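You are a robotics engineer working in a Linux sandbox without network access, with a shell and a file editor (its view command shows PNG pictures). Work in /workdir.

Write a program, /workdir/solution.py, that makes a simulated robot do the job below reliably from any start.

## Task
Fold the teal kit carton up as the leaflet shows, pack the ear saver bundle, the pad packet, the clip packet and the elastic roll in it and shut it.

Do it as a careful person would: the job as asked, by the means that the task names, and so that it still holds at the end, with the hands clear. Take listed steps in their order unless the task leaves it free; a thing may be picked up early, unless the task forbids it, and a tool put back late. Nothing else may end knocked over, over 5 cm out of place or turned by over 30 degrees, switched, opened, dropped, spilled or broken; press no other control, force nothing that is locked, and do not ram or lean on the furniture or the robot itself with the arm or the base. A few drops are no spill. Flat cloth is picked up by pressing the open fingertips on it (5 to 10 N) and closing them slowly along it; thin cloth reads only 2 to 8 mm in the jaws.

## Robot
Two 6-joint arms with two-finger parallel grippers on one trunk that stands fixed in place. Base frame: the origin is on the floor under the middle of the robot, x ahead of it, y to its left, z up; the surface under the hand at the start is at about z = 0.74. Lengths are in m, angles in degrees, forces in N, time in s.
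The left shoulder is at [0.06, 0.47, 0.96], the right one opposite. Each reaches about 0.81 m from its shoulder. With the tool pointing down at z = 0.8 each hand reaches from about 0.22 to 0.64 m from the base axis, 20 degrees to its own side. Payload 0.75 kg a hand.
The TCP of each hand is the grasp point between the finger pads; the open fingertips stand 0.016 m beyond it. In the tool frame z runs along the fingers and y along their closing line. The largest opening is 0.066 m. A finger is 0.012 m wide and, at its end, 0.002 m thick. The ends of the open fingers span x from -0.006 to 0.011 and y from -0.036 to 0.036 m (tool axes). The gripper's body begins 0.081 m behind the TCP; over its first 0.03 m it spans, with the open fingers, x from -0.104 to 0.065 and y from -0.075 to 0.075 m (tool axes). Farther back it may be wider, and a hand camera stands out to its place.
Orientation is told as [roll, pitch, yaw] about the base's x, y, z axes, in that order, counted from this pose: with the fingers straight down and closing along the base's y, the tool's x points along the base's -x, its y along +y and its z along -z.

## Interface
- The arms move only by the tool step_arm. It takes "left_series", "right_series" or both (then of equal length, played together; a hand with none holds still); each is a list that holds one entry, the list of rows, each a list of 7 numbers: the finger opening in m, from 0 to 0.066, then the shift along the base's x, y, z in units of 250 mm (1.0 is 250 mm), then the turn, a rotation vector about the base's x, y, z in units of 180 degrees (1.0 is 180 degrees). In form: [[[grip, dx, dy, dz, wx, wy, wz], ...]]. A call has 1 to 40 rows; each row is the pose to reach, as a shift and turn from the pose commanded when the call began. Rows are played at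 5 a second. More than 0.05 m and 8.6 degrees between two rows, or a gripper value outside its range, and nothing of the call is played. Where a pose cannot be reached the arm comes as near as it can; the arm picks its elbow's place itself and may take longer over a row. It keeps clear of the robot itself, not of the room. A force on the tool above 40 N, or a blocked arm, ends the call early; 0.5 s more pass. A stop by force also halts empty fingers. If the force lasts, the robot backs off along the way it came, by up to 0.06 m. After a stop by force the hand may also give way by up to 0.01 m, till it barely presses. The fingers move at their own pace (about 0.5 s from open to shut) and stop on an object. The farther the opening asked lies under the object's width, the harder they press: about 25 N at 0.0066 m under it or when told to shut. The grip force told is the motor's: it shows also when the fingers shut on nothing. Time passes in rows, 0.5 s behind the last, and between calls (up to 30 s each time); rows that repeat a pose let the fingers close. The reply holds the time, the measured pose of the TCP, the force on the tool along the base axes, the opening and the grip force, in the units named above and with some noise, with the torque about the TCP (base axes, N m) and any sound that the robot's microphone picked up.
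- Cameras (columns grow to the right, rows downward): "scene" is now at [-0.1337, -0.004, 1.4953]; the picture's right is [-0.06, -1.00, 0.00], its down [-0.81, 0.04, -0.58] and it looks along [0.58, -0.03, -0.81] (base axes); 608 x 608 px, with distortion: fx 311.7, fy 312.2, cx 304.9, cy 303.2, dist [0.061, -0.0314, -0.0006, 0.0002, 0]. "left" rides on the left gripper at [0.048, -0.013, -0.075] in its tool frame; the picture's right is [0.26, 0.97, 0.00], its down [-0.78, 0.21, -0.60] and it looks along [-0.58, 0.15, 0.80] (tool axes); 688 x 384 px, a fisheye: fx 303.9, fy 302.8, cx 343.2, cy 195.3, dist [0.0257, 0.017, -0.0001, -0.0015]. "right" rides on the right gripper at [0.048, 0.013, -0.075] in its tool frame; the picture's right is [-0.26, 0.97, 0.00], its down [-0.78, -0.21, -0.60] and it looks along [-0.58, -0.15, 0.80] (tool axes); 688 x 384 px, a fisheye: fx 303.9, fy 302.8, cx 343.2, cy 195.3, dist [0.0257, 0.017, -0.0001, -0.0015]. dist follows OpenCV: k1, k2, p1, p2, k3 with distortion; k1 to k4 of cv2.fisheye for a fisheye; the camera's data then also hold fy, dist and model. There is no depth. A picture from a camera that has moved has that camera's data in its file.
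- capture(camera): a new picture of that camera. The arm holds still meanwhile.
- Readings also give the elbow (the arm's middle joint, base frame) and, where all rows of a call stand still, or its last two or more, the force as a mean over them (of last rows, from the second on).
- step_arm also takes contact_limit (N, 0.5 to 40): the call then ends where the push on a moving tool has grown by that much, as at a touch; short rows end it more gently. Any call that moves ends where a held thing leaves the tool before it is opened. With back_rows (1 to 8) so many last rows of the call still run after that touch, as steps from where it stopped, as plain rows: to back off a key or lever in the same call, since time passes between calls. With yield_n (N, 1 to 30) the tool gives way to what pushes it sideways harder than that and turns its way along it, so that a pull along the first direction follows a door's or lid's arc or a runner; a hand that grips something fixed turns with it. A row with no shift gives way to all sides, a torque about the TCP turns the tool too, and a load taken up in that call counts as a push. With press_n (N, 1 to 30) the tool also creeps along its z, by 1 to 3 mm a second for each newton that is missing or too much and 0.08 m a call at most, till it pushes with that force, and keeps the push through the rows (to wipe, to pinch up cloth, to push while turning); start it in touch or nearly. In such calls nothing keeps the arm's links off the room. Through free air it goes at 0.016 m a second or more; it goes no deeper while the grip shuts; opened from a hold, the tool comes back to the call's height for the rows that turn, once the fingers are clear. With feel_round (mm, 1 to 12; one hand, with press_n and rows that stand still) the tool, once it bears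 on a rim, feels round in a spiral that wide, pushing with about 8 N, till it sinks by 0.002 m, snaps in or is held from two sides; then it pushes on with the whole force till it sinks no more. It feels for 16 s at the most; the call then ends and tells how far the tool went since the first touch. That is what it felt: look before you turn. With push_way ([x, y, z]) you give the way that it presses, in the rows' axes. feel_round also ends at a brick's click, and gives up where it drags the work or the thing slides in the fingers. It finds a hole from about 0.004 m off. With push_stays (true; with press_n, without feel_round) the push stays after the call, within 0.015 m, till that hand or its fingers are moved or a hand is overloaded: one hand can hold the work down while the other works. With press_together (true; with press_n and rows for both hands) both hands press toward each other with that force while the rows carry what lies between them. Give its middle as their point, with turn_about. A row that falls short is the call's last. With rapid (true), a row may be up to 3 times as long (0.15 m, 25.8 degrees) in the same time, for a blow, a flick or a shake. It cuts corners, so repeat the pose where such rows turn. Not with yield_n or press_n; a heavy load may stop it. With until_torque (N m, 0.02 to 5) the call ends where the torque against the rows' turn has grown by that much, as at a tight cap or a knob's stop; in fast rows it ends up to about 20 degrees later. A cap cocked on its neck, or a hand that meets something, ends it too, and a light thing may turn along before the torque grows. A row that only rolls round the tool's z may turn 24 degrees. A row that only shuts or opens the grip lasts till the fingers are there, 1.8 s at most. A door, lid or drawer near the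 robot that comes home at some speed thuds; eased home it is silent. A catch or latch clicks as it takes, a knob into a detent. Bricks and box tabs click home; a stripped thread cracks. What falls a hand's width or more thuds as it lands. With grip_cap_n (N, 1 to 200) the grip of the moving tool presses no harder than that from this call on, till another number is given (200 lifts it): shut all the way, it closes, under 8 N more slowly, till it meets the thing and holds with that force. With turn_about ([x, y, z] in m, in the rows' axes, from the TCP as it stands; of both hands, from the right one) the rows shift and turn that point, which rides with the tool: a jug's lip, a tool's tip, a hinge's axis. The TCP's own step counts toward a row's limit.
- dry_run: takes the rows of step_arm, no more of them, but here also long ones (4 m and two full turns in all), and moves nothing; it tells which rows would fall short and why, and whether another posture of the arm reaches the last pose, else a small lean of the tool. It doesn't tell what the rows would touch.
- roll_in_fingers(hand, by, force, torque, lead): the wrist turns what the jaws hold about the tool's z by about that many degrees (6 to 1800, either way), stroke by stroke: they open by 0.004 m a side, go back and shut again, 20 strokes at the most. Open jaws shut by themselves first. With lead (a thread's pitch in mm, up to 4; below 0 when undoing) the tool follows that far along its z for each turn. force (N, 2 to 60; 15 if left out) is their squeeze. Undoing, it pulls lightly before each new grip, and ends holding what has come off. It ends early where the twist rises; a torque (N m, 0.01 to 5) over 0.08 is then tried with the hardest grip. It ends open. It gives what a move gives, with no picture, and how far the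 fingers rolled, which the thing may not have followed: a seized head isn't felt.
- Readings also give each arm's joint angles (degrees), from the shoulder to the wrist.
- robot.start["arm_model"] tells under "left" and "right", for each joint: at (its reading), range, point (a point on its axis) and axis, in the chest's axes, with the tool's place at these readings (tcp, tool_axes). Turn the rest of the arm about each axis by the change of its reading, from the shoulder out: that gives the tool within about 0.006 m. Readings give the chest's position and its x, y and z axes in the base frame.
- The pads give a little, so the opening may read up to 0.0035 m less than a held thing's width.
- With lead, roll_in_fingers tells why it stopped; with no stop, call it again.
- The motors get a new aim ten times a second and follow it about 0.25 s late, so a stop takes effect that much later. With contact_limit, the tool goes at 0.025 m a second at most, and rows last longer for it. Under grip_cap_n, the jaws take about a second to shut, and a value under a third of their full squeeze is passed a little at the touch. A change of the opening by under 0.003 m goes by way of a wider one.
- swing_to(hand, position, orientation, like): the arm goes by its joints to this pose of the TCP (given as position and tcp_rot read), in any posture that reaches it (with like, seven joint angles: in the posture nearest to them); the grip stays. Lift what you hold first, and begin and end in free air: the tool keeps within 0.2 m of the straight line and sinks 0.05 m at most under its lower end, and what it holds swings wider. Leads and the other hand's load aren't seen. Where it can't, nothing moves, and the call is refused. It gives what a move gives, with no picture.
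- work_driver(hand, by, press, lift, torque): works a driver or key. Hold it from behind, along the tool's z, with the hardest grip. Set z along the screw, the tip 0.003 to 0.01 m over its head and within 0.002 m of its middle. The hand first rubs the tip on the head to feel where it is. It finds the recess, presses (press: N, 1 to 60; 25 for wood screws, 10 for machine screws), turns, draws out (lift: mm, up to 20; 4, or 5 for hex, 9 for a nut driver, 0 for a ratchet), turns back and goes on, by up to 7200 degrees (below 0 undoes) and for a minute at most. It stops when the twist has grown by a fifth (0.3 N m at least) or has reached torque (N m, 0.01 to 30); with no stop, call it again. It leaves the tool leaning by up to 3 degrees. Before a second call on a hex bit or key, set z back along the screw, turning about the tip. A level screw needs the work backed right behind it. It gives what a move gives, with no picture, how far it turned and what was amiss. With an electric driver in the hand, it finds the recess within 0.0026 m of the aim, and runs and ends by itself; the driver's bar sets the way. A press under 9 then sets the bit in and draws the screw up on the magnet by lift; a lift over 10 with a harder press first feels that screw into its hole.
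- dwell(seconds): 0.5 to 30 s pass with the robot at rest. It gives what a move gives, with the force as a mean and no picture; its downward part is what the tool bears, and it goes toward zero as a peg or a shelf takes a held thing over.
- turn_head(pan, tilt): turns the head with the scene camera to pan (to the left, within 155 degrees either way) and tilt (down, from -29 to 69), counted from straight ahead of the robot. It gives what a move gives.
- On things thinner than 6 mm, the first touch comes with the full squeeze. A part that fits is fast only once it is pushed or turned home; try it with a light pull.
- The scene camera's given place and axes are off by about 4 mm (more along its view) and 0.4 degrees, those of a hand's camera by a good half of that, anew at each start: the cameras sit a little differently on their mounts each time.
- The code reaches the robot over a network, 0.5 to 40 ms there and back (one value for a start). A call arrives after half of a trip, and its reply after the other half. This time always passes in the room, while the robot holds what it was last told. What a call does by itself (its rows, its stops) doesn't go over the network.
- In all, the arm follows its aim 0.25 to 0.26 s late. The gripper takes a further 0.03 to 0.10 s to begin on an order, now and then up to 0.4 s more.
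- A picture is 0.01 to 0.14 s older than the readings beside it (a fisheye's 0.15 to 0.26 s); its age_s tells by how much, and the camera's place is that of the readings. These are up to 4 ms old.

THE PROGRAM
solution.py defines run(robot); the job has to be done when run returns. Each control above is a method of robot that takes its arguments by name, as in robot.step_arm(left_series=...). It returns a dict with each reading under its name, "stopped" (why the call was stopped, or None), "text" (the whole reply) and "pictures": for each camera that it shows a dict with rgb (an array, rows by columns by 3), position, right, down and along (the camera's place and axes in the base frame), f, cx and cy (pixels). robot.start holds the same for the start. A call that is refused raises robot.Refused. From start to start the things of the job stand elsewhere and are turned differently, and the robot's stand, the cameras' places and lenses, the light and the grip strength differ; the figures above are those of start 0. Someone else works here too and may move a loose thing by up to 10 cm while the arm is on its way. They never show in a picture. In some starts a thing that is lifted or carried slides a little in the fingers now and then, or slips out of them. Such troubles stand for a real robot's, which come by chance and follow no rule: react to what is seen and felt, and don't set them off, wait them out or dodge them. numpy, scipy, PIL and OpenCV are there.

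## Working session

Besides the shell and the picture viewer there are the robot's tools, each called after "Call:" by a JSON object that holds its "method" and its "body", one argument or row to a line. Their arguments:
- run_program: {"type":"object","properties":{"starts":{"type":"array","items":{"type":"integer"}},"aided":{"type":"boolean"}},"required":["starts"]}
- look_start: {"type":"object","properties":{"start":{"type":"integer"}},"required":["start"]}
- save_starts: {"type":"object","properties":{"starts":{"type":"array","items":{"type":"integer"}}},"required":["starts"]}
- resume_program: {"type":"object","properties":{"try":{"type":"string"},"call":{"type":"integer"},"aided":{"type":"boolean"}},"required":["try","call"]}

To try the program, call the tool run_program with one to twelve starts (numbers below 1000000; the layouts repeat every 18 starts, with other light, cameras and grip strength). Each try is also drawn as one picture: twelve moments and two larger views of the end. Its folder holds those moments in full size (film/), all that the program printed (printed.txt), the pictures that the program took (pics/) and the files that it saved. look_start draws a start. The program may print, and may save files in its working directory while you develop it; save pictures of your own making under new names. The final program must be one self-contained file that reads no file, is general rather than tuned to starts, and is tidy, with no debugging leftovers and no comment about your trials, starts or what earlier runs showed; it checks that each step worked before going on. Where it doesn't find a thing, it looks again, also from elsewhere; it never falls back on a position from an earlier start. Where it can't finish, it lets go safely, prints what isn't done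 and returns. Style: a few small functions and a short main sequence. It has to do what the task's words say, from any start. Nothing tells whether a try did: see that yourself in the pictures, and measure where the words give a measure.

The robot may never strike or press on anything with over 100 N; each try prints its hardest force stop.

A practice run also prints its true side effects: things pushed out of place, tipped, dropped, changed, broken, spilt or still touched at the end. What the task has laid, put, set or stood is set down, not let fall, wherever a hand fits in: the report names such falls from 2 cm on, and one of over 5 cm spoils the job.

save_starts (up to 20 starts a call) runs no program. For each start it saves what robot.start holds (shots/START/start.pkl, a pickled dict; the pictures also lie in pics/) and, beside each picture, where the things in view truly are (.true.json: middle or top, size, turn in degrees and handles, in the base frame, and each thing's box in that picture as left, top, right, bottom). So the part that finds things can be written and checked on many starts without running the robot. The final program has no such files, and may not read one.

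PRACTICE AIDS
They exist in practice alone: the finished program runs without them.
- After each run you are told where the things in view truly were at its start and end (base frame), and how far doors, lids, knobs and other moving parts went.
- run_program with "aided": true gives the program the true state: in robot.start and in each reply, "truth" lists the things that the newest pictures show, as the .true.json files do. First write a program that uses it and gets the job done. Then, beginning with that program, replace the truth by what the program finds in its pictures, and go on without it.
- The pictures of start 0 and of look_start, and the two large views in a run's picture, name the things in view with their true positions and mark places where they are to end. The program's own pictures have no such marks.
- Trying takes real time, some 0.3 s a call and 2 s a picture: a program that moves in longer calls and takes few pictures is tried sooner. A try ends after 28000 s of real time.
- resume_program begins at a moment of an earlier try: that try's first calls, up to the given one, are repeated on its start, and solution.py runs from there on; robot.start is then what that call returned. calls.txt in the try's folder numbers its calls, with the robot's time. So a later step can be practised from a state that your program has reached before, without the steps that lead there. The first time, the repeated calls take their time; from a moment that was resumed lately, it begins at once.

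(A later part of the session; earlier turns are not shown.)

```bash
cd /workdir; cat src/a_arm.py src/b_carton.py
```

```text
"""Folds the teal kit carton as its leaflet shows, packs the four parts of the kit in it and shuts it."""
import re
from collections import namedtuple
from contextlib import suppress
from functools import cached_property, partial

import cv2
import numpy as np
from scipy import ndimage
from scipy.optimize import least_squares
from scipy.spatial import cKDTree
from scipy.spatial.transform import Rotation

X, Y, UP = np.eye(3)
TABLE = 0.74


class Failed(Exception):
    """A step could not be done."""


# ---------------------------------------------------------------- geometry

def unit(v):
    return np.asarray(v, float) / np.linalg.norm(v)


def turn(axis, degrees):
    return Rotation.from_rotvec(np.radians(degrees) * np.asarray(axis, float)).as_matrix()


def toward(a, b, degrees):
    """Direction a, turned by so many degrees toward the direction b that is square to it."""
    return a * np.cos(np.radians(degrees)) + b * np.sin(np.radians(degrees))


def tool(along, closing):
    """Tool axes with the fingers pointing along one direction and closing along another."""
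    z = unit(along)
    y = unit(closing - z * (closing @ z))
    return np.stack([np.cross(y, z), y, z], 1)


def leaning(heading, lean):
    """Tool axes with the fingers pointing down and, by lean degrees, toward a level heading."""
    return tool(toward(-UP, heading, lean), np.cross(UP, heading))


# ---------------------------------------------------------------- arms

DOWN = np.diag([-1.0, 1.0, -1.0])
SHOULDER = {'left': np.array([0.06, 0.47, 0.96]), 'right': np.array([0.06, -0.47, 0.96])}
DECK = np.array([0.187, 0, 0.842])
UPPER_ARM, FOREARM, WRIST_TO_TCP, TCP_TO_TIP, ELBOW_BEND = 0.30585, 0.3, 0.1998, 0.016, 11.227
FLANGE = turn(Y, -90) @ DOWN
JOINT_STIFFNESS = np.array([145, 265, 227, 100, 100, 10.4])
EASY_JOINTS = np.array([[-120, -70, 30, -170, 15, -170], [120, 66, 142, 170, 122, 170]])


def links(side, q):
    """For joint angles q: the TCP, the tool axes, and each joint's axis and place."""
    waist = turn(UP, q[0])
    forearm = waist @ turn(Y, q[1] + q[2] - 90)
    rolled = forearm @ turn(X, q[3])
    axes = rolled @ turn(Y, q[4]) @ turn(X, q[5]) @ FLANGE
    elbow = SHOULDER[side] + toward(UP, waist[:, 0], q[1] + ELBOW_BEND) * UPPER_ARM
    wrist = elbow + forearm[:, 0] * FOREARM
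    hinges = np.array([UP, waist[:, 1], waist[:, 1], forearm[:, 0], rolled[:, 1], axes[:, 2]])
    return wrist + axes[:, 2] * WRIST_TO_TCP, axes, hinges, np.array([SHOULDER[side]] * 2 + [elbow] + [wrist] * 3)


def forward(side, q):
    return links(side, q)[:2]


def inverse(side, tcp, axes):
    wrist = tcp - axes[:, 2] * WRIST_TO_TCP - SHOULDER[side]
    out = np.hypot(*wrist[:2])
    far = min(np.linalg.norm(wrist), UPPER_ARM + FOREARM - 1e-4)
    waist = np.degrees(np.arctan2(wrist[1], wrist[0]))
    rise = np.arccos((UPPER_ARM ** 2 + far ** 2 - FOREARM ** 2) / (2 * UPPER_ARM * far))
    inner = np.arccos((UPPER_ARM ** 2 + FOREARM ** 2 - far ** 2) / (2 * UPPER_ARM * FOREARM))
    shoulder = np.degrees(np.arctan2(out, wrist[2]) - rise) - ELBOW_BEND
    elbow = 180 - np.degrees(inner) + ELBOW_BEND
    m = (turn(UP, waist) @ turn(Y, shoulder + elbow - 90)).T @ axes @ FLANGE.T
    hand = np.arctan2(m[1, 0], -m[2, 0]), np.arccos(np.clip(m[0, 0], -1, 1)), np.arctan2(m[0, 1], m[0, 2])
    return np.array([waist, shoulder, elbow, *np.degrees(hand)])


def lag(side, q, motion=0.0, push=np.zeros(3)):
    """Degrees by which the soft joints stay off their command, from weight, friction and a push at the tips."""
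    tcp, axes, hinges, places = links(side, q)
    upper, fore = np.sin(np.radians(q[1] + ELBOW_BEND)), np.sin(np.radians(q[1] + q[2]))
    hand = hinges @ np.cross(UP, axes[:, 2])
    sag = np.array([0, 1.03 * upper + 0.78 * fore, 0.38 * fore, 0, 0, 0]) + hand * [0, 0.12, 0.21, 0.19, 0.13, 0]
    friction = np.array([0.16, 0.57 + 0.42 * sag[1], 0.4 + 0.09 * sag[2], 0.14, 0.23, 0.19])
    torque = np.cross(hinges, tcp + axes[:, 2] * TCP_TO_TIP - places) @ push
    return sag - motion * friction - np.degrees(torque / JOINT_STIFFNESS)


def within_a_row(start, goal):
    """The pose nearest to goal that one row may reach from start."""
    shift, spin = goal[0] - start[0], Rotation.from_matrix(goal[1] @ start[1].T).as_rotvec()
    return (start[0] + shift / max(1, np.linalg.norm(shift) / 0.048),
            Rotation.from_rotvec(spin / max(1, np.linalg.norm(spin) / 0.14)).as_matrix() @ start[1])


class Aim:
    """Where a fingertip is to be: finger -1 or 1, or 0 for the middle between them.

    The jaws are expected to stand at gap and are told to go to gap less squeeze.
    """

    def __init__(self, tip, axes, gap=0.0, finger=0, push=np.zeros(3), squeeze=0.0):
        self.tip, self.axes, self.gap = np.asarray(tip, float), axes, gap
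        self.finger, self.push, self.squeeze = finger, push, squeeze

    def but(self, **changes):
        return Aim(**{**vars(self), **changes})

    def moved(self, shift):
        return self.but(tip=self.tip + shift, push=np.zeros(3))

    def point(self, finger, gap):
        return self.tip + self.axes[:, 1] * (finger * gap - self.finger * self.gap) / 2

    def joints(self, side):
        return inverse(side, self.point(0, 0) - self.axes[:, 2] * TCP_TO_TIP, self.axes)

    def steps_to(self, goal, step, swing):
        start = self.point(goal.finger, goal.gap)
        spin = Rotation.from_matrix(goal.axes @ self.axes.T).as_rotvec()
        count = 1 + int(max(np.linalg.norm(goal.tip - start) / step, np.degrees(np.linalg.norm(spin)) / swing,
                            np.linalg.norm(goal.push - self.push) / 5))
        return [goal.but(tip=start + (goal.tip - start) * f, push=self.push + (goal.push - self.push) * f,
                         axes=Rotation.from_rotvec(spin * f).as_matrix() @ self.axes)
                for f in np.arange(1, count + 1) / count]


class Hand:
    """One arm, moved by the true place of its fingertips."""

    def __init__(self, robot, side):
        self.robot, self.side, self.reply = robot, side, robot.start
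        self.offsets = np.zeros(6)
        self.aim = self.here().but(gap=np.clip(self.width, 0, 0.066))
        self.command = self.other = None
        self.clicks = 0

    @property
    def width(self):
        return self.reply[self.side + '_width']

    @property
    def grip(self):
        return self.reply[self.side + '_grip_force']

    def read_joints(self):
        axes = Rotation.from_euler('xyz', self.reply[self.side + '_tcp_rot'], degrees=True).as_matrix() @ DOWN
        return inverse(self.side, np.array(self.reply[self.side + '_position']), axes)

    def here(self):
        tcp, axes = forward(self.side, self.read_joints() + self.offsets)
        return Aim(tcp + axes[:, 2] * TCP_TO_TIP, axes, self.width)

    def error(self):
        """How far the fingertip stays off its aim."""
        return self.here().point(self.aim.finger, self.aim.gap) - self.aim.tip

    def leeway(self, *aims):
        """The degrees that the most strained joint has to spare at these aims."""
        q = np.array([aim.joints(self.side) for aim in aims])
        return np.minimum(q - EASY_JOINTS[0], EASY_JOINTS[1] - q).min()

    def swing(self, aim):
        """Goes to the aim by the joints, which also makes the arm's commanded pose known."""
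        q = aim.joints(self.side)
        tcp, axes = forward(self.side, q - self.offsets - lag(self.side, q))
        angles = Rotation.from_matrix(axes @ DOWN).as_euler('xyz', degrees=True)
        self.reply = self.other.reply = self.robot.swing_to(hand=self.side, position=tcp.tolist(),
                                                            orientation=angles.tolist())
        self.command = tcp, axes
        self.aim = self.aim.but(tip=aim.point(0, 0), axes=aim.axes, finger=0, push=np.zeros(3))
        return not self.reply['stopped']

    def row(self, pose, gap):
        origin, axes = self.command
        return [float(np.clip(gap, 0, 0.066)), *((pose[0] - origin) / 0.25).tolist(),
                *(Rotation.from_matrix(pose[1] @ axes.T).as_rotvec() / np.pi).tolist()]

    def can_reach(self, aim):
        """Whether the joints have leeway at the aim and the robot lets the hand come down on it."""
        if self.leeway(aim) < 0:
            return False
        joints = [aim.moved(UP * height).joints(self.side) - self.offsets for height in (0.075, 0)]
        reply = self.robot.dry_run(**{self.side + '_series': [[self.row(forward(self.side, q), aim.gap) for q in joints]]})
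        return 'fall short' not in reply['text']

    def play(self, aims, **options):
        """Plays one row for each aim and returns how many of them are done with."""
        joints = np.array([aim.joints(self.side) for aim in [self.aim] + aims])
        motion = np.clip(np.diff(joints, axis=0) / 0.03, -1, 1)
        arrived = np.flatnonzero(~motion[1:].any(1)) + 1
        motion[arrived] = motion[arrived - 1]
        rows, pose = [], self.command
        for q, moving, aim in zip(joints[1:], motion, aims):
            pose = within_a_row(pose, forward(self.side, q - self.offsets - lag(self.side, q, moving, aim.push)))
            rows.append(self.row(pose, aim.gap - aim.squeeze))
        self.reply = self.other.reply = self.robot.step_arm(**{self.side + '_series': [rows]}, **options)
        self.clicks += self.reply.get('heard', '').count('click')
        short = next((text for key, text in self.reply.items() if 'out of reach' in key), None)
        if not self.reply['stopped'] and not short:
            self.aim, self.command = aims[-1], pose
            return len(aims)
        say('STOP', len(rows), (self.reply['stopped'] or short)[:80])  # DEBUG
        row = re.search(r'row (\d+)', self.reply['stopped'] or short)
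        last = min(int(row[1]), len(aims)) if row else len(aims)
        self.aim, held = aims[last - 1], self.other.aim
        self.take_stock()
        if held.push.any():
            self.other.go(held)
        return last if short else last - 1

    def take_stock(self):
        """Makes the commanded poses of both arms known again, since a stop of either resets both."""
        for clear in (0, 0, 0.004, 0.01):
            with suppress(self.robot.Refused):
                if self.swing(self.here().moved((X + UP) * clear)) and self.other.swing(self.other.here()):
                    return
        raise Failed('the arms keep stopping')

    def go(self, *goals, step=0.025, swing=7, wait=0, cap=None):
        """Moves through the goals, waits so many rows at the last, and carries on after a jolt has stopped it."""
        aims = []
        for start, goal in zip((self.aim,) + goals, goals):
            aims += start.steps_to(goal, step, swing)
        aims += aims[-1:] * (2 + wait)
        stops = 0
        while aims:
            done = self.play(aims[:40], **({'grip_cap_n': cap} if cap else {}))
            stopped, aims = done < len(aims[:40]), aims[done:]
            if stopped:
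                stops += 1
                if stops > 4:
                    raise Failed(f'the {self.side} arm is blocked')
                aims = self.aim.steps_to(aims[0], step, swing) + aims[1:]

    def rise(self, height=0.08):
        self.go(self.aim.moved(UP * height))

    def shut(self, force=27):
        self.go(self.aim.but(tip=self.aim.point(0, 0), finger=0, gap=0.0), wait=3, cap=force)
        return self.width

    def open(self, gap):
        self.go(self.aim.but(tip=self.aim.point(0, 0), finger=0, gap=gap, squeeze=0.0))

    def press(self, point, axes, force=22):
        """Sets the shut fingers on a point and leaves them pressing down there."""
        aim = Aim(point, axes)
        self.go(aim.moved(UP * 0.08), aim.moved(UP * 0.006))
        self.go(aim.but(push=-UP * force), step=0.003)



# ---------------------------------------------------------------- the carton

SIDE, END, WALL, WING, CARD = 0.0965, 0.1016, 0.0533, 0.092, 0.003
NEAR, FAR, BACK, FRONT = 1, -1, 1, -1


def mirrored(*half):
    return [*half, *[(-x, y) for x, y in half[::-1]]]


def blank():
    """Each panel's parent, a point of its crease, its way out from there and its outline, in mm on the flat blank."""
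    yield 'base', None, (0, 0), X, mirrored((96.5, -101.6), (96.5, 101.7))
    for s in (NEAR, FAR):
        yield ('side', s), 'base', (96.5 * s, 0), X * s, np.multiply(
            [(96.5, -98.3), (149.8, -98.3), (149.8, 98.3), (96.5, 98.3)], (s, 1))
        for e in (BACK, FRONT):
            yield ('ear', s, e), ('side', s), (0, 98.3 * e), Y * e, np.multiply(
                [(100.6, 98.3), (148, 98.3), (148, 138), (138, 157.6), (100.6, 157.6)], (s, e))
    yield 'front', 'base', (0, -101.6), -Y, mirrored((96.7, -101.6), (96.7, -154.5))
    yield 'top', 'front', (0, -154.5), -Y, mirrored((94.2, -154.5), (94, -161.3))
    yield 'inner', 'top', (0, -161.3), -Y, mirrored((94, -161.3), (91, -213), (71, -213), (69, -216), (38, -216), (36, -213))
    yield 'back', 'base', (0, 101.7), Y, mirrored((96.6, 101.7), (96.6, 154.8))
    yield 'lid', 'back', (0, 154.8), Y, mirrored((92, 154.8), (92, 347.8))
    for s in (NEAR, FAR):
        yield ('wing', s), 'lid', (92 * s, 0), X * s, np.multiply(
            [(92, 160.3), (103.7, 164.2), (116, 175), (126.5, 190), (136.8, 210.5), (136.8, 322.5), (92, 340)], (s, 1))
    yield 'flap', 'lid', (0, 347.8), Y, mirrored((87, 347.8), (75, 391.3))


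Panel = namedtuple('Panel', 'parent crease out outline')
PANELS = {name: Panel(parent, np.r_[crease, 0] / 1000, out, np.pad(outline, [(0, 0), (0, 1)]) / 1000)
          for name, parent, crease, out, outline in blank()}


def carries(name, other):
    return other is not None and (other == name or carries(name, PANELS[other].parent))


class Rim:
    """Points along the edges of all panels of the flat blank."""

    def __init__(self):
        self.chart = np.full((1300, 640), -1, np.int16)
        points, outward, panels = [], [], []
        for k, panel in enumerate(PANELS.values()):
            cv2.fillPoly(self.chart, [self.cells(panel.outline)], k)
            sense = np.sign(cv2.contourArea(self.cells(panel.outline), True))
            for a, b in zip(panel.outline, np.roll(panel.outline, -1, 0)):
                count = 1 + int(np.linalg.norm(b - a) / 0.003)
                points += list(np.linspace(a, b, 2 * count + 1)[1::2])
                outward += [np.cross(unit(b - a), UP) * sense] * count
                panels += [k] * count
        self.points, self.outward, self.panel = np.array(points), np.array(outward), np.array(panels)
        self.neighbour = self.panel_at(self.points + self.outward * 0.001)
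        self.moved_by = np.array([[carries(name, other) for name in PANELS] for other in PANELS])[self.panel]

    @staticmethod
    def cells(points):
        return np.clip(points[..., :2] * 2000 + (320.5, 460.5), 0, (639, 1299)).astype(np.int32)

    def panel_at(self, points):
        cells = self.cells(points)
        return self.chart[cells[..., 1], cells[..., 0]]


RIM = Rim()


class Carton:
    """Where the carton lies, with its x toward the near side and its y toward the lid, and how far each panel is folded."""

    def __init__(self, x, y, yaw=180.0, folds=()):
        self.origin, self.yaw, self.axes = np.array([x, y, TABLE]), yaw, turn(UP, yaw)
        self.folds = {**dict.fromkeys(PANELS, 0.0), **dict(folds)}

    def at(self, *point):
        return self.origin + self.axes @ point

    def on(self, name, point):
        """Where a point of a panel, given on the flat blank, is now."""
        axes, shift = (part[list(PANELS).index(name)] for part in self.frames)
        return axes @ point + shift

    def distance(self, other):
        return max(np.linalg.norm(self.at(0, y, 0) - other.at(0, y, 0)) for y in (-0.15, 0.25))

    def folded(self, folds):
        return Carton(*self.origin[:2], self.yaw, {**self.folds, **folds})

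    def changed(self, x, y, yaw, *folds):
        """The carton shifted, turned and folded further by so much."""
        more = dict(zip(list(PANELS)[1:], folds))
        return Carton(*self.origin[:2] + (x, y), self.yaw + yaw, {k: a + more.get(k, 0) for k, a in self.folds.items()})

    @cached_property
    def frames(self):
        """For each panel, the turn and the shift that take its points from the flat blank to where they are."""
        frames = {None: (self.axes, self.origin + UP * CARD / 2)}
        for name, panel in PANELS.items():
            axes, shift = frames[panel.parent]
            folded = axes @ turn(np.cross(panel.out, UP), self.folds[name])
            frames[name] = folded, shift + (axes - folded) @ panel.crease
        return tuple(np.array(part[1:]) for part in zip(*frames.values()))

    def outlines(self):
        return [panel.outline @ axes.T + shift for panel, axes, shift in zip(PANELS.values(), *self.frames)]

    def edges_seen_from(self, eye):
        """Which rim points bound a teal face for that eye, where they are, and which way is out of the face."""
        axes, shifts = self.frames
        eyes = np.einsum('kji,kj->ki', axes, eye - shifts)
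        face = np.sign(eyes[:, 2])
        index = np.flatnonzero((RIM.neighbour < 0) | (face[RIM.neighbour] != face[RIM.panel]))
        k = RIM.panel[index]
        points = np.einsum('nij,nj->ni', axes[k], RIM.points[index] + np.outer(face[k], UP * CARD / 2)) + shifts[k]
        rays = (points - eye) @ axes
        reach = -eyes[:, None, 2] / (rays[..., 2] + 1e-12)
        pierced = RIM.panel_at(eyes[:, None] + rays * reach[..., None]) == np.arange(len(axes))[:, None]
        seen = ~(pierced & (reach > 0) & (reach < 0.995)).any(0)
        return index[seen], points[seen], np.einsum('nij,nj->ni', axes[k], RIM.outward[index])[seen]

    def rates(self, index, points, slopes):
        """How a measure with these slopes at these rim points grows with each argument of changed."""
        axes, shifts = self.frames
        hinges = np.einsum('kij,kj->ki', axes, [np.cross(p.out, UP) if p.parent else UP for p in PANELS.values()])
        creases = np.einsum('kij,kj->ki', axes, [p.crease for p in PANELS.values()]) + shifts
        turning = np.cross(points, slopes) @ hinges.T - slopes @ np.cross(hinges, creases).T
        return np.c_[slopes[:, :2], np.radians(turning) * RIM.moved_by[index]]
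```

```bash
cd /workdir; cat src/e_fold.py
```

```text
# ---------------------------------------------------------------- folding

class Fork:
    """The open hand astride a flat panel: one fingertip pins the card inside the crease, the other works the edge."""

    def __init__(self, hand, carton, name, along):
        self.hand, self.panel = hand, PANELS[name]
        self.crease_point = self.panel.crease + abs(np.cross(self.panel.out, UP)) * along
        self.width = ((self.panel.outline - self.panel.crease) @ self.panel.out).max()
        self.out, self.sign = carton.axes @ self.panel.out, self.panel.out @ (X - Y)
        self.span = (self.width + 0.067) / 2
        inside = self.crease_point - self.panel.out * (self.span - self.width) + UP * CARD
        self.perch, self.pin = carton.on(self.panel.parent, inside), carton.at(*inside)
        self.level, self.flat = 0.0, carton.folds[name] < 9

    def aim(self, roll, gap, force, squeeze=0.0, draw=0):
        axes = tool(toward(-UP, self.out, roll), toward(self.out, UP, roll) * self.sign)
        return Aim(self.pin.copy(), axes, gap, -self.sign, -UP * force - self.out * draw, squeeze)

    def above(self, height=0.075):
        return self.aim(0, 0.066, 0).but(tip=self.perch + UP * height)

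    def height(self, finger):
        return self.hand.here().point(finger * self.sign, self.span)[2]

    def follow(self):
        self.pin += self.out * ((self.hand.here().point(-self.sign, self.hand.width) - self.pin) @ self.out)

    def feel(self):
        """Touches the card with one fingertip and the table with the other to learn where both bear."""
        hand, aim = self.hand, self.aim
        hand.go(self.above(0.008), aim(0, 0.066, 0).moved(UP * 0.008), step=0.015)
        hand.go(aim(0, 0.066, 13), step=0.002)
        self.pin[2] = self.height(-1)
        if not self.flat:
            return
        hand.go(aim(-5.5, 0.066, 13).but(tip=self.pin + UP * 0.003), swing=3)
        table = self.height(1)
        level = np.degrees((table - self.pin[2]) / self.span)
        hand.go(aim(level + 1, 0.066, 15))
        self.level = level + 0.4 - np.degrees((self.height(1) - table) / self.span)
        rep(hand, 'table %.1f card %.1f level %.1f' % (table * 1000 - 740, self.pin[2] * 1000 - 740, self.level))  # DEBUG

    def nip(self):
        gap = min(self.span, self.hand.width - 0.006)
        self.hand.go(self.aim(self.level, gap, 15, gap), wait=4, cap=10)
        self.follow()
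        rep(self.hand, 'nip')  # DEBUG
        return self.hand.width

    def rock(self, unbroken):
        """Rocks the nipped edge up over the pinning finger and lets it spring back; tells whether the edge came along.

        An unbroken crease needs a harder nip, to which dragging the card adds the table's friction.
        """
        hand, aim, gap = self.hand, self.aim, self.hand.width
        stages, force = [], 30 if self.out @ (self.pin - SHOULDER[hand.side]) < 0 else 21
        for roll in (0, 0, 2, 5, 8, 11, 14, 17, 20, 23) if unbroken else ():
            self.pin -= self.out * 0.004
            stages.append(aim(self.level + roll, gap, force, 0.013, 5))
        hand.go(*stages, aim(self.level + 48, gap, 17, 0.013), cap=14)
        rep(hand, 'top')  # DEBUG
        self.follow()
        held, gap, wide = hand.grip > 5, hand.width, min(0.066, hand.width + 0.016)
        hand.go(aim(20, gap, 14, 0.003), *[aim(12, wide, 12)] * 2, aim(self.level, wide, 15), cap=10)
        return held

    def fold(self):
        """Closes the jaws on the half-raised panel while rocking it past upright; tells whether they now hold it."""
        hand, aim = self.hand, self.aim
        first, *gaps = np.linspace(0.74 * self.width, 0.006, 6)
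        hand.go(*[aim(self.level, first, 14, 0.003)] * 3, aim(25, first, 15, 0.006),
                *[aim(min(46, 32 + 7 * i), gap, 14, 0.004) for i, gap in enumerate(gaps)],
                aim(46, CARD, 12, CARD), wait=3, cap=27)
        rep(hand, 'face')  # DEBUG
        self.follow()
        hand.go(aim(0, CARD, 4, CARD))
        return 0.001 < hand.width < 0.005

    def take(self):
        """Works the panel up until the jaws hold it upright; tells whether they do."""
        self.feel()
        for unbroken in (self.flat, False, False):
            gap = self.nip()
            if gap < 0.7 * self.width:
                break
            if not self.rock(unbroken) and gap > 0.8 * self.width:
                return False
        return gap > 0.001 and self.fold()

    def carry(self, place):
        self.out = place.axes @ self.panel.out
        self.pin[:2] = (place.at(*self.crease_point) - self.out * CARD / 2)[:2]
        self.hand.go(self.aim(0, CARD, 2, CARD), step=0.012, swing=3)
        rep(self.hand, 'carried')  # DEBUG

    def let_go(self):
        gaps = np.minimum(self.hand.width + np.array([0.01, 0.02, 0.032]), 0.066)
        self.hand.go(*[self.aim(0, gap, 4) for gap in gaps], self.aim(0, gaps[-1], 0).moved(UP * 0.008))

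    def crease(self, last_gap):
        """Steps back from the folded panel and presses it nearly flat, so that it springs back to upright."""
        hand, aim = self.hand, self.aim
        self.pin -= self.out * (self.width - 0.007)
        hand.go(aim(0, 0.066, 0).moved(UP * 0.008))
        hand.go(aim(0, 0.066, 15), step=0.003)
        stages = [aim(roll, gap / 1000, 15) for roll, gap in [(0, 60), (3, 54), (10, 50), (22, 47), (34, 43)]]
        stages += [aim(44, gap, 15) for gap in np.linspace(0.039, last_gap, 6)]
        hand.go(*stages, wait=22, cap=14)
        rep(hand, 'over')  # DEBUG
        hand.go(*stages[::-1], stages[0].moved(UP * 0.003))


def stand_up(bench, name, along, place, last_gap=None):
    """Folds a panel up, draws the carton by it to a place and, with a last gap, creases the panel there."""
    for _ in range(10):
        above = Fork(bench.right, bench.carton, name, along).above()
        bench.right.go(above)
        bench.locate(bench.right, name)
        fork = Fork(bench.right, bench.carton, name, along)
        if np.linalg.norm(fork.above().tip - above.tip) > 0.025:
            continue
        held = fork.take()
        if held:
            fork.carry(place)
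            bench.carton = place.folded({**bench.carton.folds, name: 90 if last_gap else 70})
        fork.let_go()
        if held and last_gap:
            fork.crease(last_gap)
        bench.right.go(bench.right.aim.moved(UP * (fork.perch[2] - TABLE + 0.07)), step=0.015)
        rep(bench.right, 'rest')  # DEBUG
        if held:
            return
    raise Failed('a panel would not come up')


def hold_down(hand, carton, along, lean, force=22):
    """Pins the carton's floor to the table, with the hand leaning out of the other one's way."""
    away = carton.axes[:, 1] * (1 if hand.side == 'left' else -1)
    hand.press(carton.at(0, along, CARD), tool(toward(-UP, away, lean), -carton.axes[:, 1]), force)
    rep(hand, 'hold')  # DEBUG


def draw(bench, along, place, within):
    """Draws a point of the flat blank's middle line to where it is at that place, with the right fingertips on it."""
    hand = bench.right
    for _ in range(6):
        carton = bench.survey(max(0.03, along))
        way = place.at(0, along, 0) - carton.at(0, along, 0)
        if np.linalg.norm(way) < within:
            return
        hold_down(hand, carton, along, 20 * (along < 0), 12)
        hand.go(hand.aim.but(tip=hand.aim.tip + way, push=hand.aim.push + unit(way) * 6), step=0.008)
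        rep(hand, 'slid')  # DEBUG
        hand.rise(0.02)
    raise Failed('the blank would not slide')


def at_ear(carton, side, angle, roll=0, outside=0, down=0, squeeze=0.0):
    """The right hand across a back ear, with its outer fingertip so many mm outside the edge and the side wall at that angle."""
    out, raised = carton.axes[:, 0] * side, carton.folded({('side', side): angle, ('ear', side, BACK): 0})
    tip = raised.on(('side', side), np.array([(0.148 + outside / 1000) * side, 0.118, -CARD / 2]))
    return Aim(tip, tool(toward(-UP, out, angle + roll), toward(out, UP, angle + roll) * side), 0.0482, side, -UP * down, squeeze)


def break_crease(bench, side):
    """Bends a flat side wall up by both edges of its ear, with one finger in the slit beside that."""
    hand = bench.right
    for outside in (11, 11, 14, 17, 20):
        hand.go(at_ear(bench.carton, side, 0, -6, outside).moved(UP * 0.075))
        bench.locate(hand)
        aim = partial(at_ear, bench.carton, side)
        hand.go(aim(0, -6, outside).moved(UP * 0.008), step=0.015)
        hand.go(aim(0, -6, outside, 6), step=0.002)
        table = hand.error()[2]
        hand.go(aim(0, -6, outside).moved(UP * (table + 0.002)), aim(0, -6, -3).moved(UP * table), step=0.002)
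        rep(hand, 'edge %.1f' % (table * 1000))  # DEBUG
        hand.go(aim(0, 0, -3, 10), swing=2)
        hand.go(aim(0, 0, 0, 8, 0.01), wait=2, cap=200)
        held = hand.width > 0.045 and hand.grip > 15
        rep(hand, 'grip')  # DEBUG
        if held:
            hand.go(*[aim(angle, squeeze=0.01) for angle in (15, 30, 45, 52, 52, 52, 35, 18)], swing=5)
        hand.go(hand.aim.but(squeeze=0.0))
        hand.go(hand.aim.moved(-hand.aim.axes[:, 2] * 0.02), hand.aim.moved(UP * 0.07), step=0.008)
        rep(hand, 'free')  # DEBUG
        if held:
            bench.carton = bench.carton.folded({('side', side): 17})
            return
    raise Failed('a side wall would not bend')


def fold_sides(bench):
    place = Carton(0.422, -0.15)
    draw(bench, -0.085, place, 0.01)
    hold_down(bench.left, bench.carton, -0.085, 35)
    draw(bench, 0.14, place, 0.012)
    for side in (FAR, NEAR):
        break_crease(bench, side)
    bench.left.rise()
    bench.stand_by(bench.left)
    stand_up(bench, ('side', NEAR), 0.02, Carton(0.378, -0.16, 178), 0.0135)
    stand_up(bench, ('side', FAR), 0.02, Carton(0.388, -0.12), 0.0135)


# The inner fingertip's way at an ear: mm inward from its crease and along the side wall, and the gap. First the outer
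# finger bends the ear square; then the inner one gets behind it and pinches it against the side wall.
BEND = [(34, 40, 62), (62, 42, 62), (80, 38, 62), (94, 27, 62), (101, 12, 62), (101, 0, 62)]
PINCH = [(92, 30, 62), (72, 54, 62), (24, 54, 62), (30, 32, 62), (38, 18, 62), (42, 5, 62), (41, -10, 56), (35, -22, 44),
         (26, -27, 31), (16, -28, 19), (5, -28, 5)]


def fold_ear(bench, hand, side, end):
    """Folds an ear so far round that it springs back to square, or at the front, where it must not stand inward, to less."""
    ear = 'ear', side, end

    def aims(way):
        return [Aim(bench.carton.at((98.3 - across) * side / 1000, (98.3 + along) * end / 1000, 0.018),
                    leaning(-bench.carton.axes[:, 1] * end, 35), gap / 1000, -side * end) for across, along, gap in way]

    for _ in range(3):
        bend, pinch = aims(BEND), aims(PINCH if end == BACK else PINCH[:-1])
        hand.go(bend[0].moved(UP * 0.065), bend[0])
        hand.go(*bend[1:], step=0.012)
        rep(hand, 'ear bent')  # DEBUG
        hand.go(*pinch, step=0.012, wait=2, cap=27)
        rep(hand, 'ear over')  # DEBUG
        hand.go(*pinch[:3:-1], pinch[3].moved(UP * 0.075))
        rep(hand, 'ear rest')  # DEBUG
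        bench.carton = bench.carton.folded({ear: 88})
        bench.locate(hand, ear)
        if bench.carton.folds[ear] > 68:
            return
    raise Failed('an ear would not fold')


def fold_ears(bench):
    carton = bench.survey(0.05, ('side', NEAR), ('side', FAR))
    for hand, end in ((bench.right, BACK), (bench.left, FRONT)):
        hand.go(Aim(carton.at(0, 0.17 * end, 0.1), leaning(-carton.axes[:, 1] * end, 25), 0.066))
        hold_down(hand.other, carton, -0.05 * end, 27)
        bench.locate(hand)
        for side in (FAR, NEAR):
            fold_ear(bench, hand, side, end)
        hand.other.rise()
        carton = bench.carton


def astride_front(carton, ahead, height, lean, gap, pitch=15, down=0, squeeze=0):
    """The left hand across the front wall, with its inner fingertip so many mm outside the crease and over the table."""
    out = -carton.axes[:, 1]
    axes = tool(toward(-UP, -out, lean), toward(out, -UP, lean)) @ turn(Y, -pitch)
    return Aim(carton.at(0.01, -END - ahead / 1000, height / 1000), axes, gap / 1000, -1, -UP * down, squeeze / 1000)


def front_grip(carton, down=3, lean=0):
    return astride_front(carton, -8.3, 8, lean, 10 - 0.8 * min(lean, 0), down=down, squeeze=30)


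def get_under_front(bench):
    """Lifts the carton by a side wall, so that the left fingers can slide under the front panels."""
    left, right = bench.hands
    left.go(astride_front(bench.carton, 130, 80, 42, 0, 0))
    carton = bench.survey()
    grip = Aim(carton.at(SIDE, -0.04, 0.01), leaning(-carton.axes[:, 1], 0), 0.04)
    right.go(grip.moved(UP * 0.06), grip)
    if right.shut() < 0.001:
        raise Failed('the side wall is not in the fingers')
    right.go(right.aim.moved(UP * 0.028), step=0.007)
    left.go(astride_front(carton, 135, 30, 42, 0, 0), astride_front(carton, 125, 9, 42, 0, 0), astride_front(carton, 100, 9, 42, 0, 0))
    rep(left, 'under')  # DEBUG
    right.go(grip.but(gap=0.0).moved(UP * 0.003), step=0.007)
    right.open(0.04)
    right.rise(0.06)


def roll_front_wall(bench):
    """Lifts the front panels over the ears, rolls them down inside and draws the carton by them to the middle."""
    left = bench.left
    get_under_front(bench)
    bench.locate(bench.right)
    carton = bench.carton
    hold_down(bench.right, carton, 0.04, 28, 25)
    left.go(*[astride_front(carton, *stage) for stage in [
        (96, 30, 45, 0, 0), (85, 48, 45, 0, 0), (60, 55, 45, 0, 0), (32, 70, 45, 20, 0), (8, 78, 45, 50, 0),
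        (-10, 77, 45, 60, 0), (-26, 75, 44, 58, 5), (-42, 72, 42, 54, 10), (-46, 58, 27, 50, 15, 3), (-45, 44, 15, 45, 15, 10),
        (-37, 30, 5, 36, 15, 10), (-26, 18, 0, 26, 15, 8), (-17, 8, 0, 18, 15, 4)]], step=0.008, swing=4, cap=27)
    rep(left, 'rolled')  # DEBUG
    left.go(front_grip(carton), step=0.004, wait=3, cap=200)
    rep(left, 'pinch')  # DEBUG
    bench.right.rise()
    bench.carton = Carton(0.378, -0.02).folded({**carton.folds, 'front': 90, 'top': 85, 'inner': 95})
    bench.right.go(bench.right.aim.moved(UP * 0.02))
    left.go(front_grip(bench.carton), step=0.012, swing=3)
    rep(left, 'drawn')  # DEBUG


def lock_tabs(bench):
    """Shears the doubled front wall to and fro in the left fingers until both tabs have clicked into their slots."""
    left, carton = bench.left, bench.carton
    if left.clicks < 2:
        hold_down(bench.right, carton, 0.06, 28, 25)
        for force in (12, 15, 18, 18, 20):
            if left.clicks < 2:
                left.go(front_grip(carton, force, -12), swing=3)
                rep(left, 'shear')  # DEBUG
                left.go(front_grip(carton, force + 4), swing=3, wait=2)
                rep(left, 'back')  # DEBUG
        bench.right.rise()
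    if left.clicks < 2:
        raise Failed('the tabs would not click home')


def behind_lid(carton, wall, lid, along=0.054, lean=None):
    """The open right hand with its upper finger on the lid and, unless a lean is given, its lower on the back wall."""
    back = carton.axes[:, 1]
    lean = lean or np.degrees(np.arccos(along * np.sin(np.radians(lid)) / 0.066 + 0.01))
    tip = carton.folded({'back': wall, 'lid': lid}).on('lid', np.array([0, END + WALL + along, -CARD / 2]))
    return Aim(tip, tool(toward(-UP, -back, lean), toward(-back, UP, lean)), 0.066, 1)


def raise_back_wall(bench):
    """Tips the carton, so that the right fingers get under the lid's end, and swings lid and back wall upright."""
    left, right = bench.hands
    carton = bench.carton

    def under(wall, along=0.212):
        return behind_lid(carton, wall, 0, along, 42 + wall / 4).but(gap=0.0)

    right.go(under(20, 0.3), under(5, 0.28))
    left.go(front_grip(carton, 0, 12).moved(UP * 0.012), swing=3)
    rep(left, 'tipped')  # DEBUG
    right.go(under(3), step=0.012)
    left.go(front_grip(carton, 2, 3), swing=3)
    left.go(astride_front(carton, -20, 10, 0, 36), astride_front(carton, -20, 80, 0, 66))
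    bench.carton = carton
    bench.locate(left)
    carton = bench.carton
    left.press(carton.at(0.01, -0.098, 0.057), leaning(carton.axes[:, 1], 0), 20)
    rep(left, 'seated')  # DEBUG
    left.rise(0.03)
    hold_down(left, carton, 0.0, 18)
    right.go(*[under(wall) for wall in range(8, 89, 8)])
    rep(right, 'lid lifted')  # DEBUG
    right.go(*[under(wall) for wall in range(80, 15, -16)], under(16, 0.29), under(40, 0.29))
    left.rise()
    rep(right, 'lid rest')  # DEBUG
    bench.carton = carton.folded({'back': 24})
    bench.stand_by(left)


def fold_wings_and_flap(bench):
    stand_up(bench, ('wing', FAR), 0.25, Carton(0.41, -0.02), 0.008)
    stand_up(bench, ('wing', NEAR), 0.25, Carton(0.39, -0.02), 0.008)
    stand_up(bench, 'flap', 0.0, Carton(0.372, -0.005))


def before_front(carton, ahead, height, down=0):
    return Aim(carton.at(0, -END - ahead / 1000, height / 1000), leaning(carton.axes[:, 1], 47), 0.066, push=-UP * down)


def shut_lid(bench):
    """Swings the lid over with the right hand while the left keeps the box from sliding and then tucks the flap in."""
    left, right = bench.hands
    carton = bench.carton
    left.go(Aim(carton.at(0, -0.12, 0.12), leaning(carton.axes[:, 1], 5), 0.066))
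    bench.locate(left)
    carton = bench.carton
    low = carton.folds['back'] - 8
    right.go(behind_lid(carton, 35, 0, 0.28, 35).but(gap=0.0), behind_lid(carton, low, 0, 0.25, 45).but(gap=0.0))
    left.go(before_front(carton, 40, 90), before_front(carton, 9, 40))
    right.go(behind_lid(carton, low, 0, 0.16, 48).but(gap=0.0), *[behind_lid(carton, *stage) for stage in [
        (35, 0, 0.15, 58), (55, 0, 0.14, 66), (70, 2, 0.1, 66), (80, 3, 0.054, 66)]])
    right.go(behind_lid(carton, 90, 8, lean=66), behind_lid(carton, 90, 22, lean=66), step=0.008)
    for lids in ((28, 35, 43, 50), (60, 68)):
        right.go(*[behind_lid(carton, 90, lid) for lid in lids], step=0.006)
        rep(right, 'lid %d' % lids[-1])  # DEBUG
    left.go(before_front(carton, 24, 50), before_front(carton, 24, 106))
    left.go(before_front(carton, -16, 106), step=0.006)
    rep(left, 'tuck')  # DEBUG
    left.go(before_front(carton, -15, 66), step=0.008)
    right.go(behind_lid(carton, 90, 81).but(push=-UP * 4), step=0.004)
    rep(right, '81')  # DEBUG
    left.go(*[before_front(carton, *stage) for stage in [(20, 70), (20, 115), (-28, 115), (-28, 75)]])
    left.go(before_front(carton, -28, 62, 1), step=0.005, wait=25)
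    rep(left, 'shut')  # DEBUG
    right.go(right.aim.moved(-right.aim.axes[:, 2] * 0.12))
    left.go(before_front(carton, -28, 90), before_front(carton, 60, 130))
    rep(left, 'free')  # DEBUG
    bench.stand_by()
```

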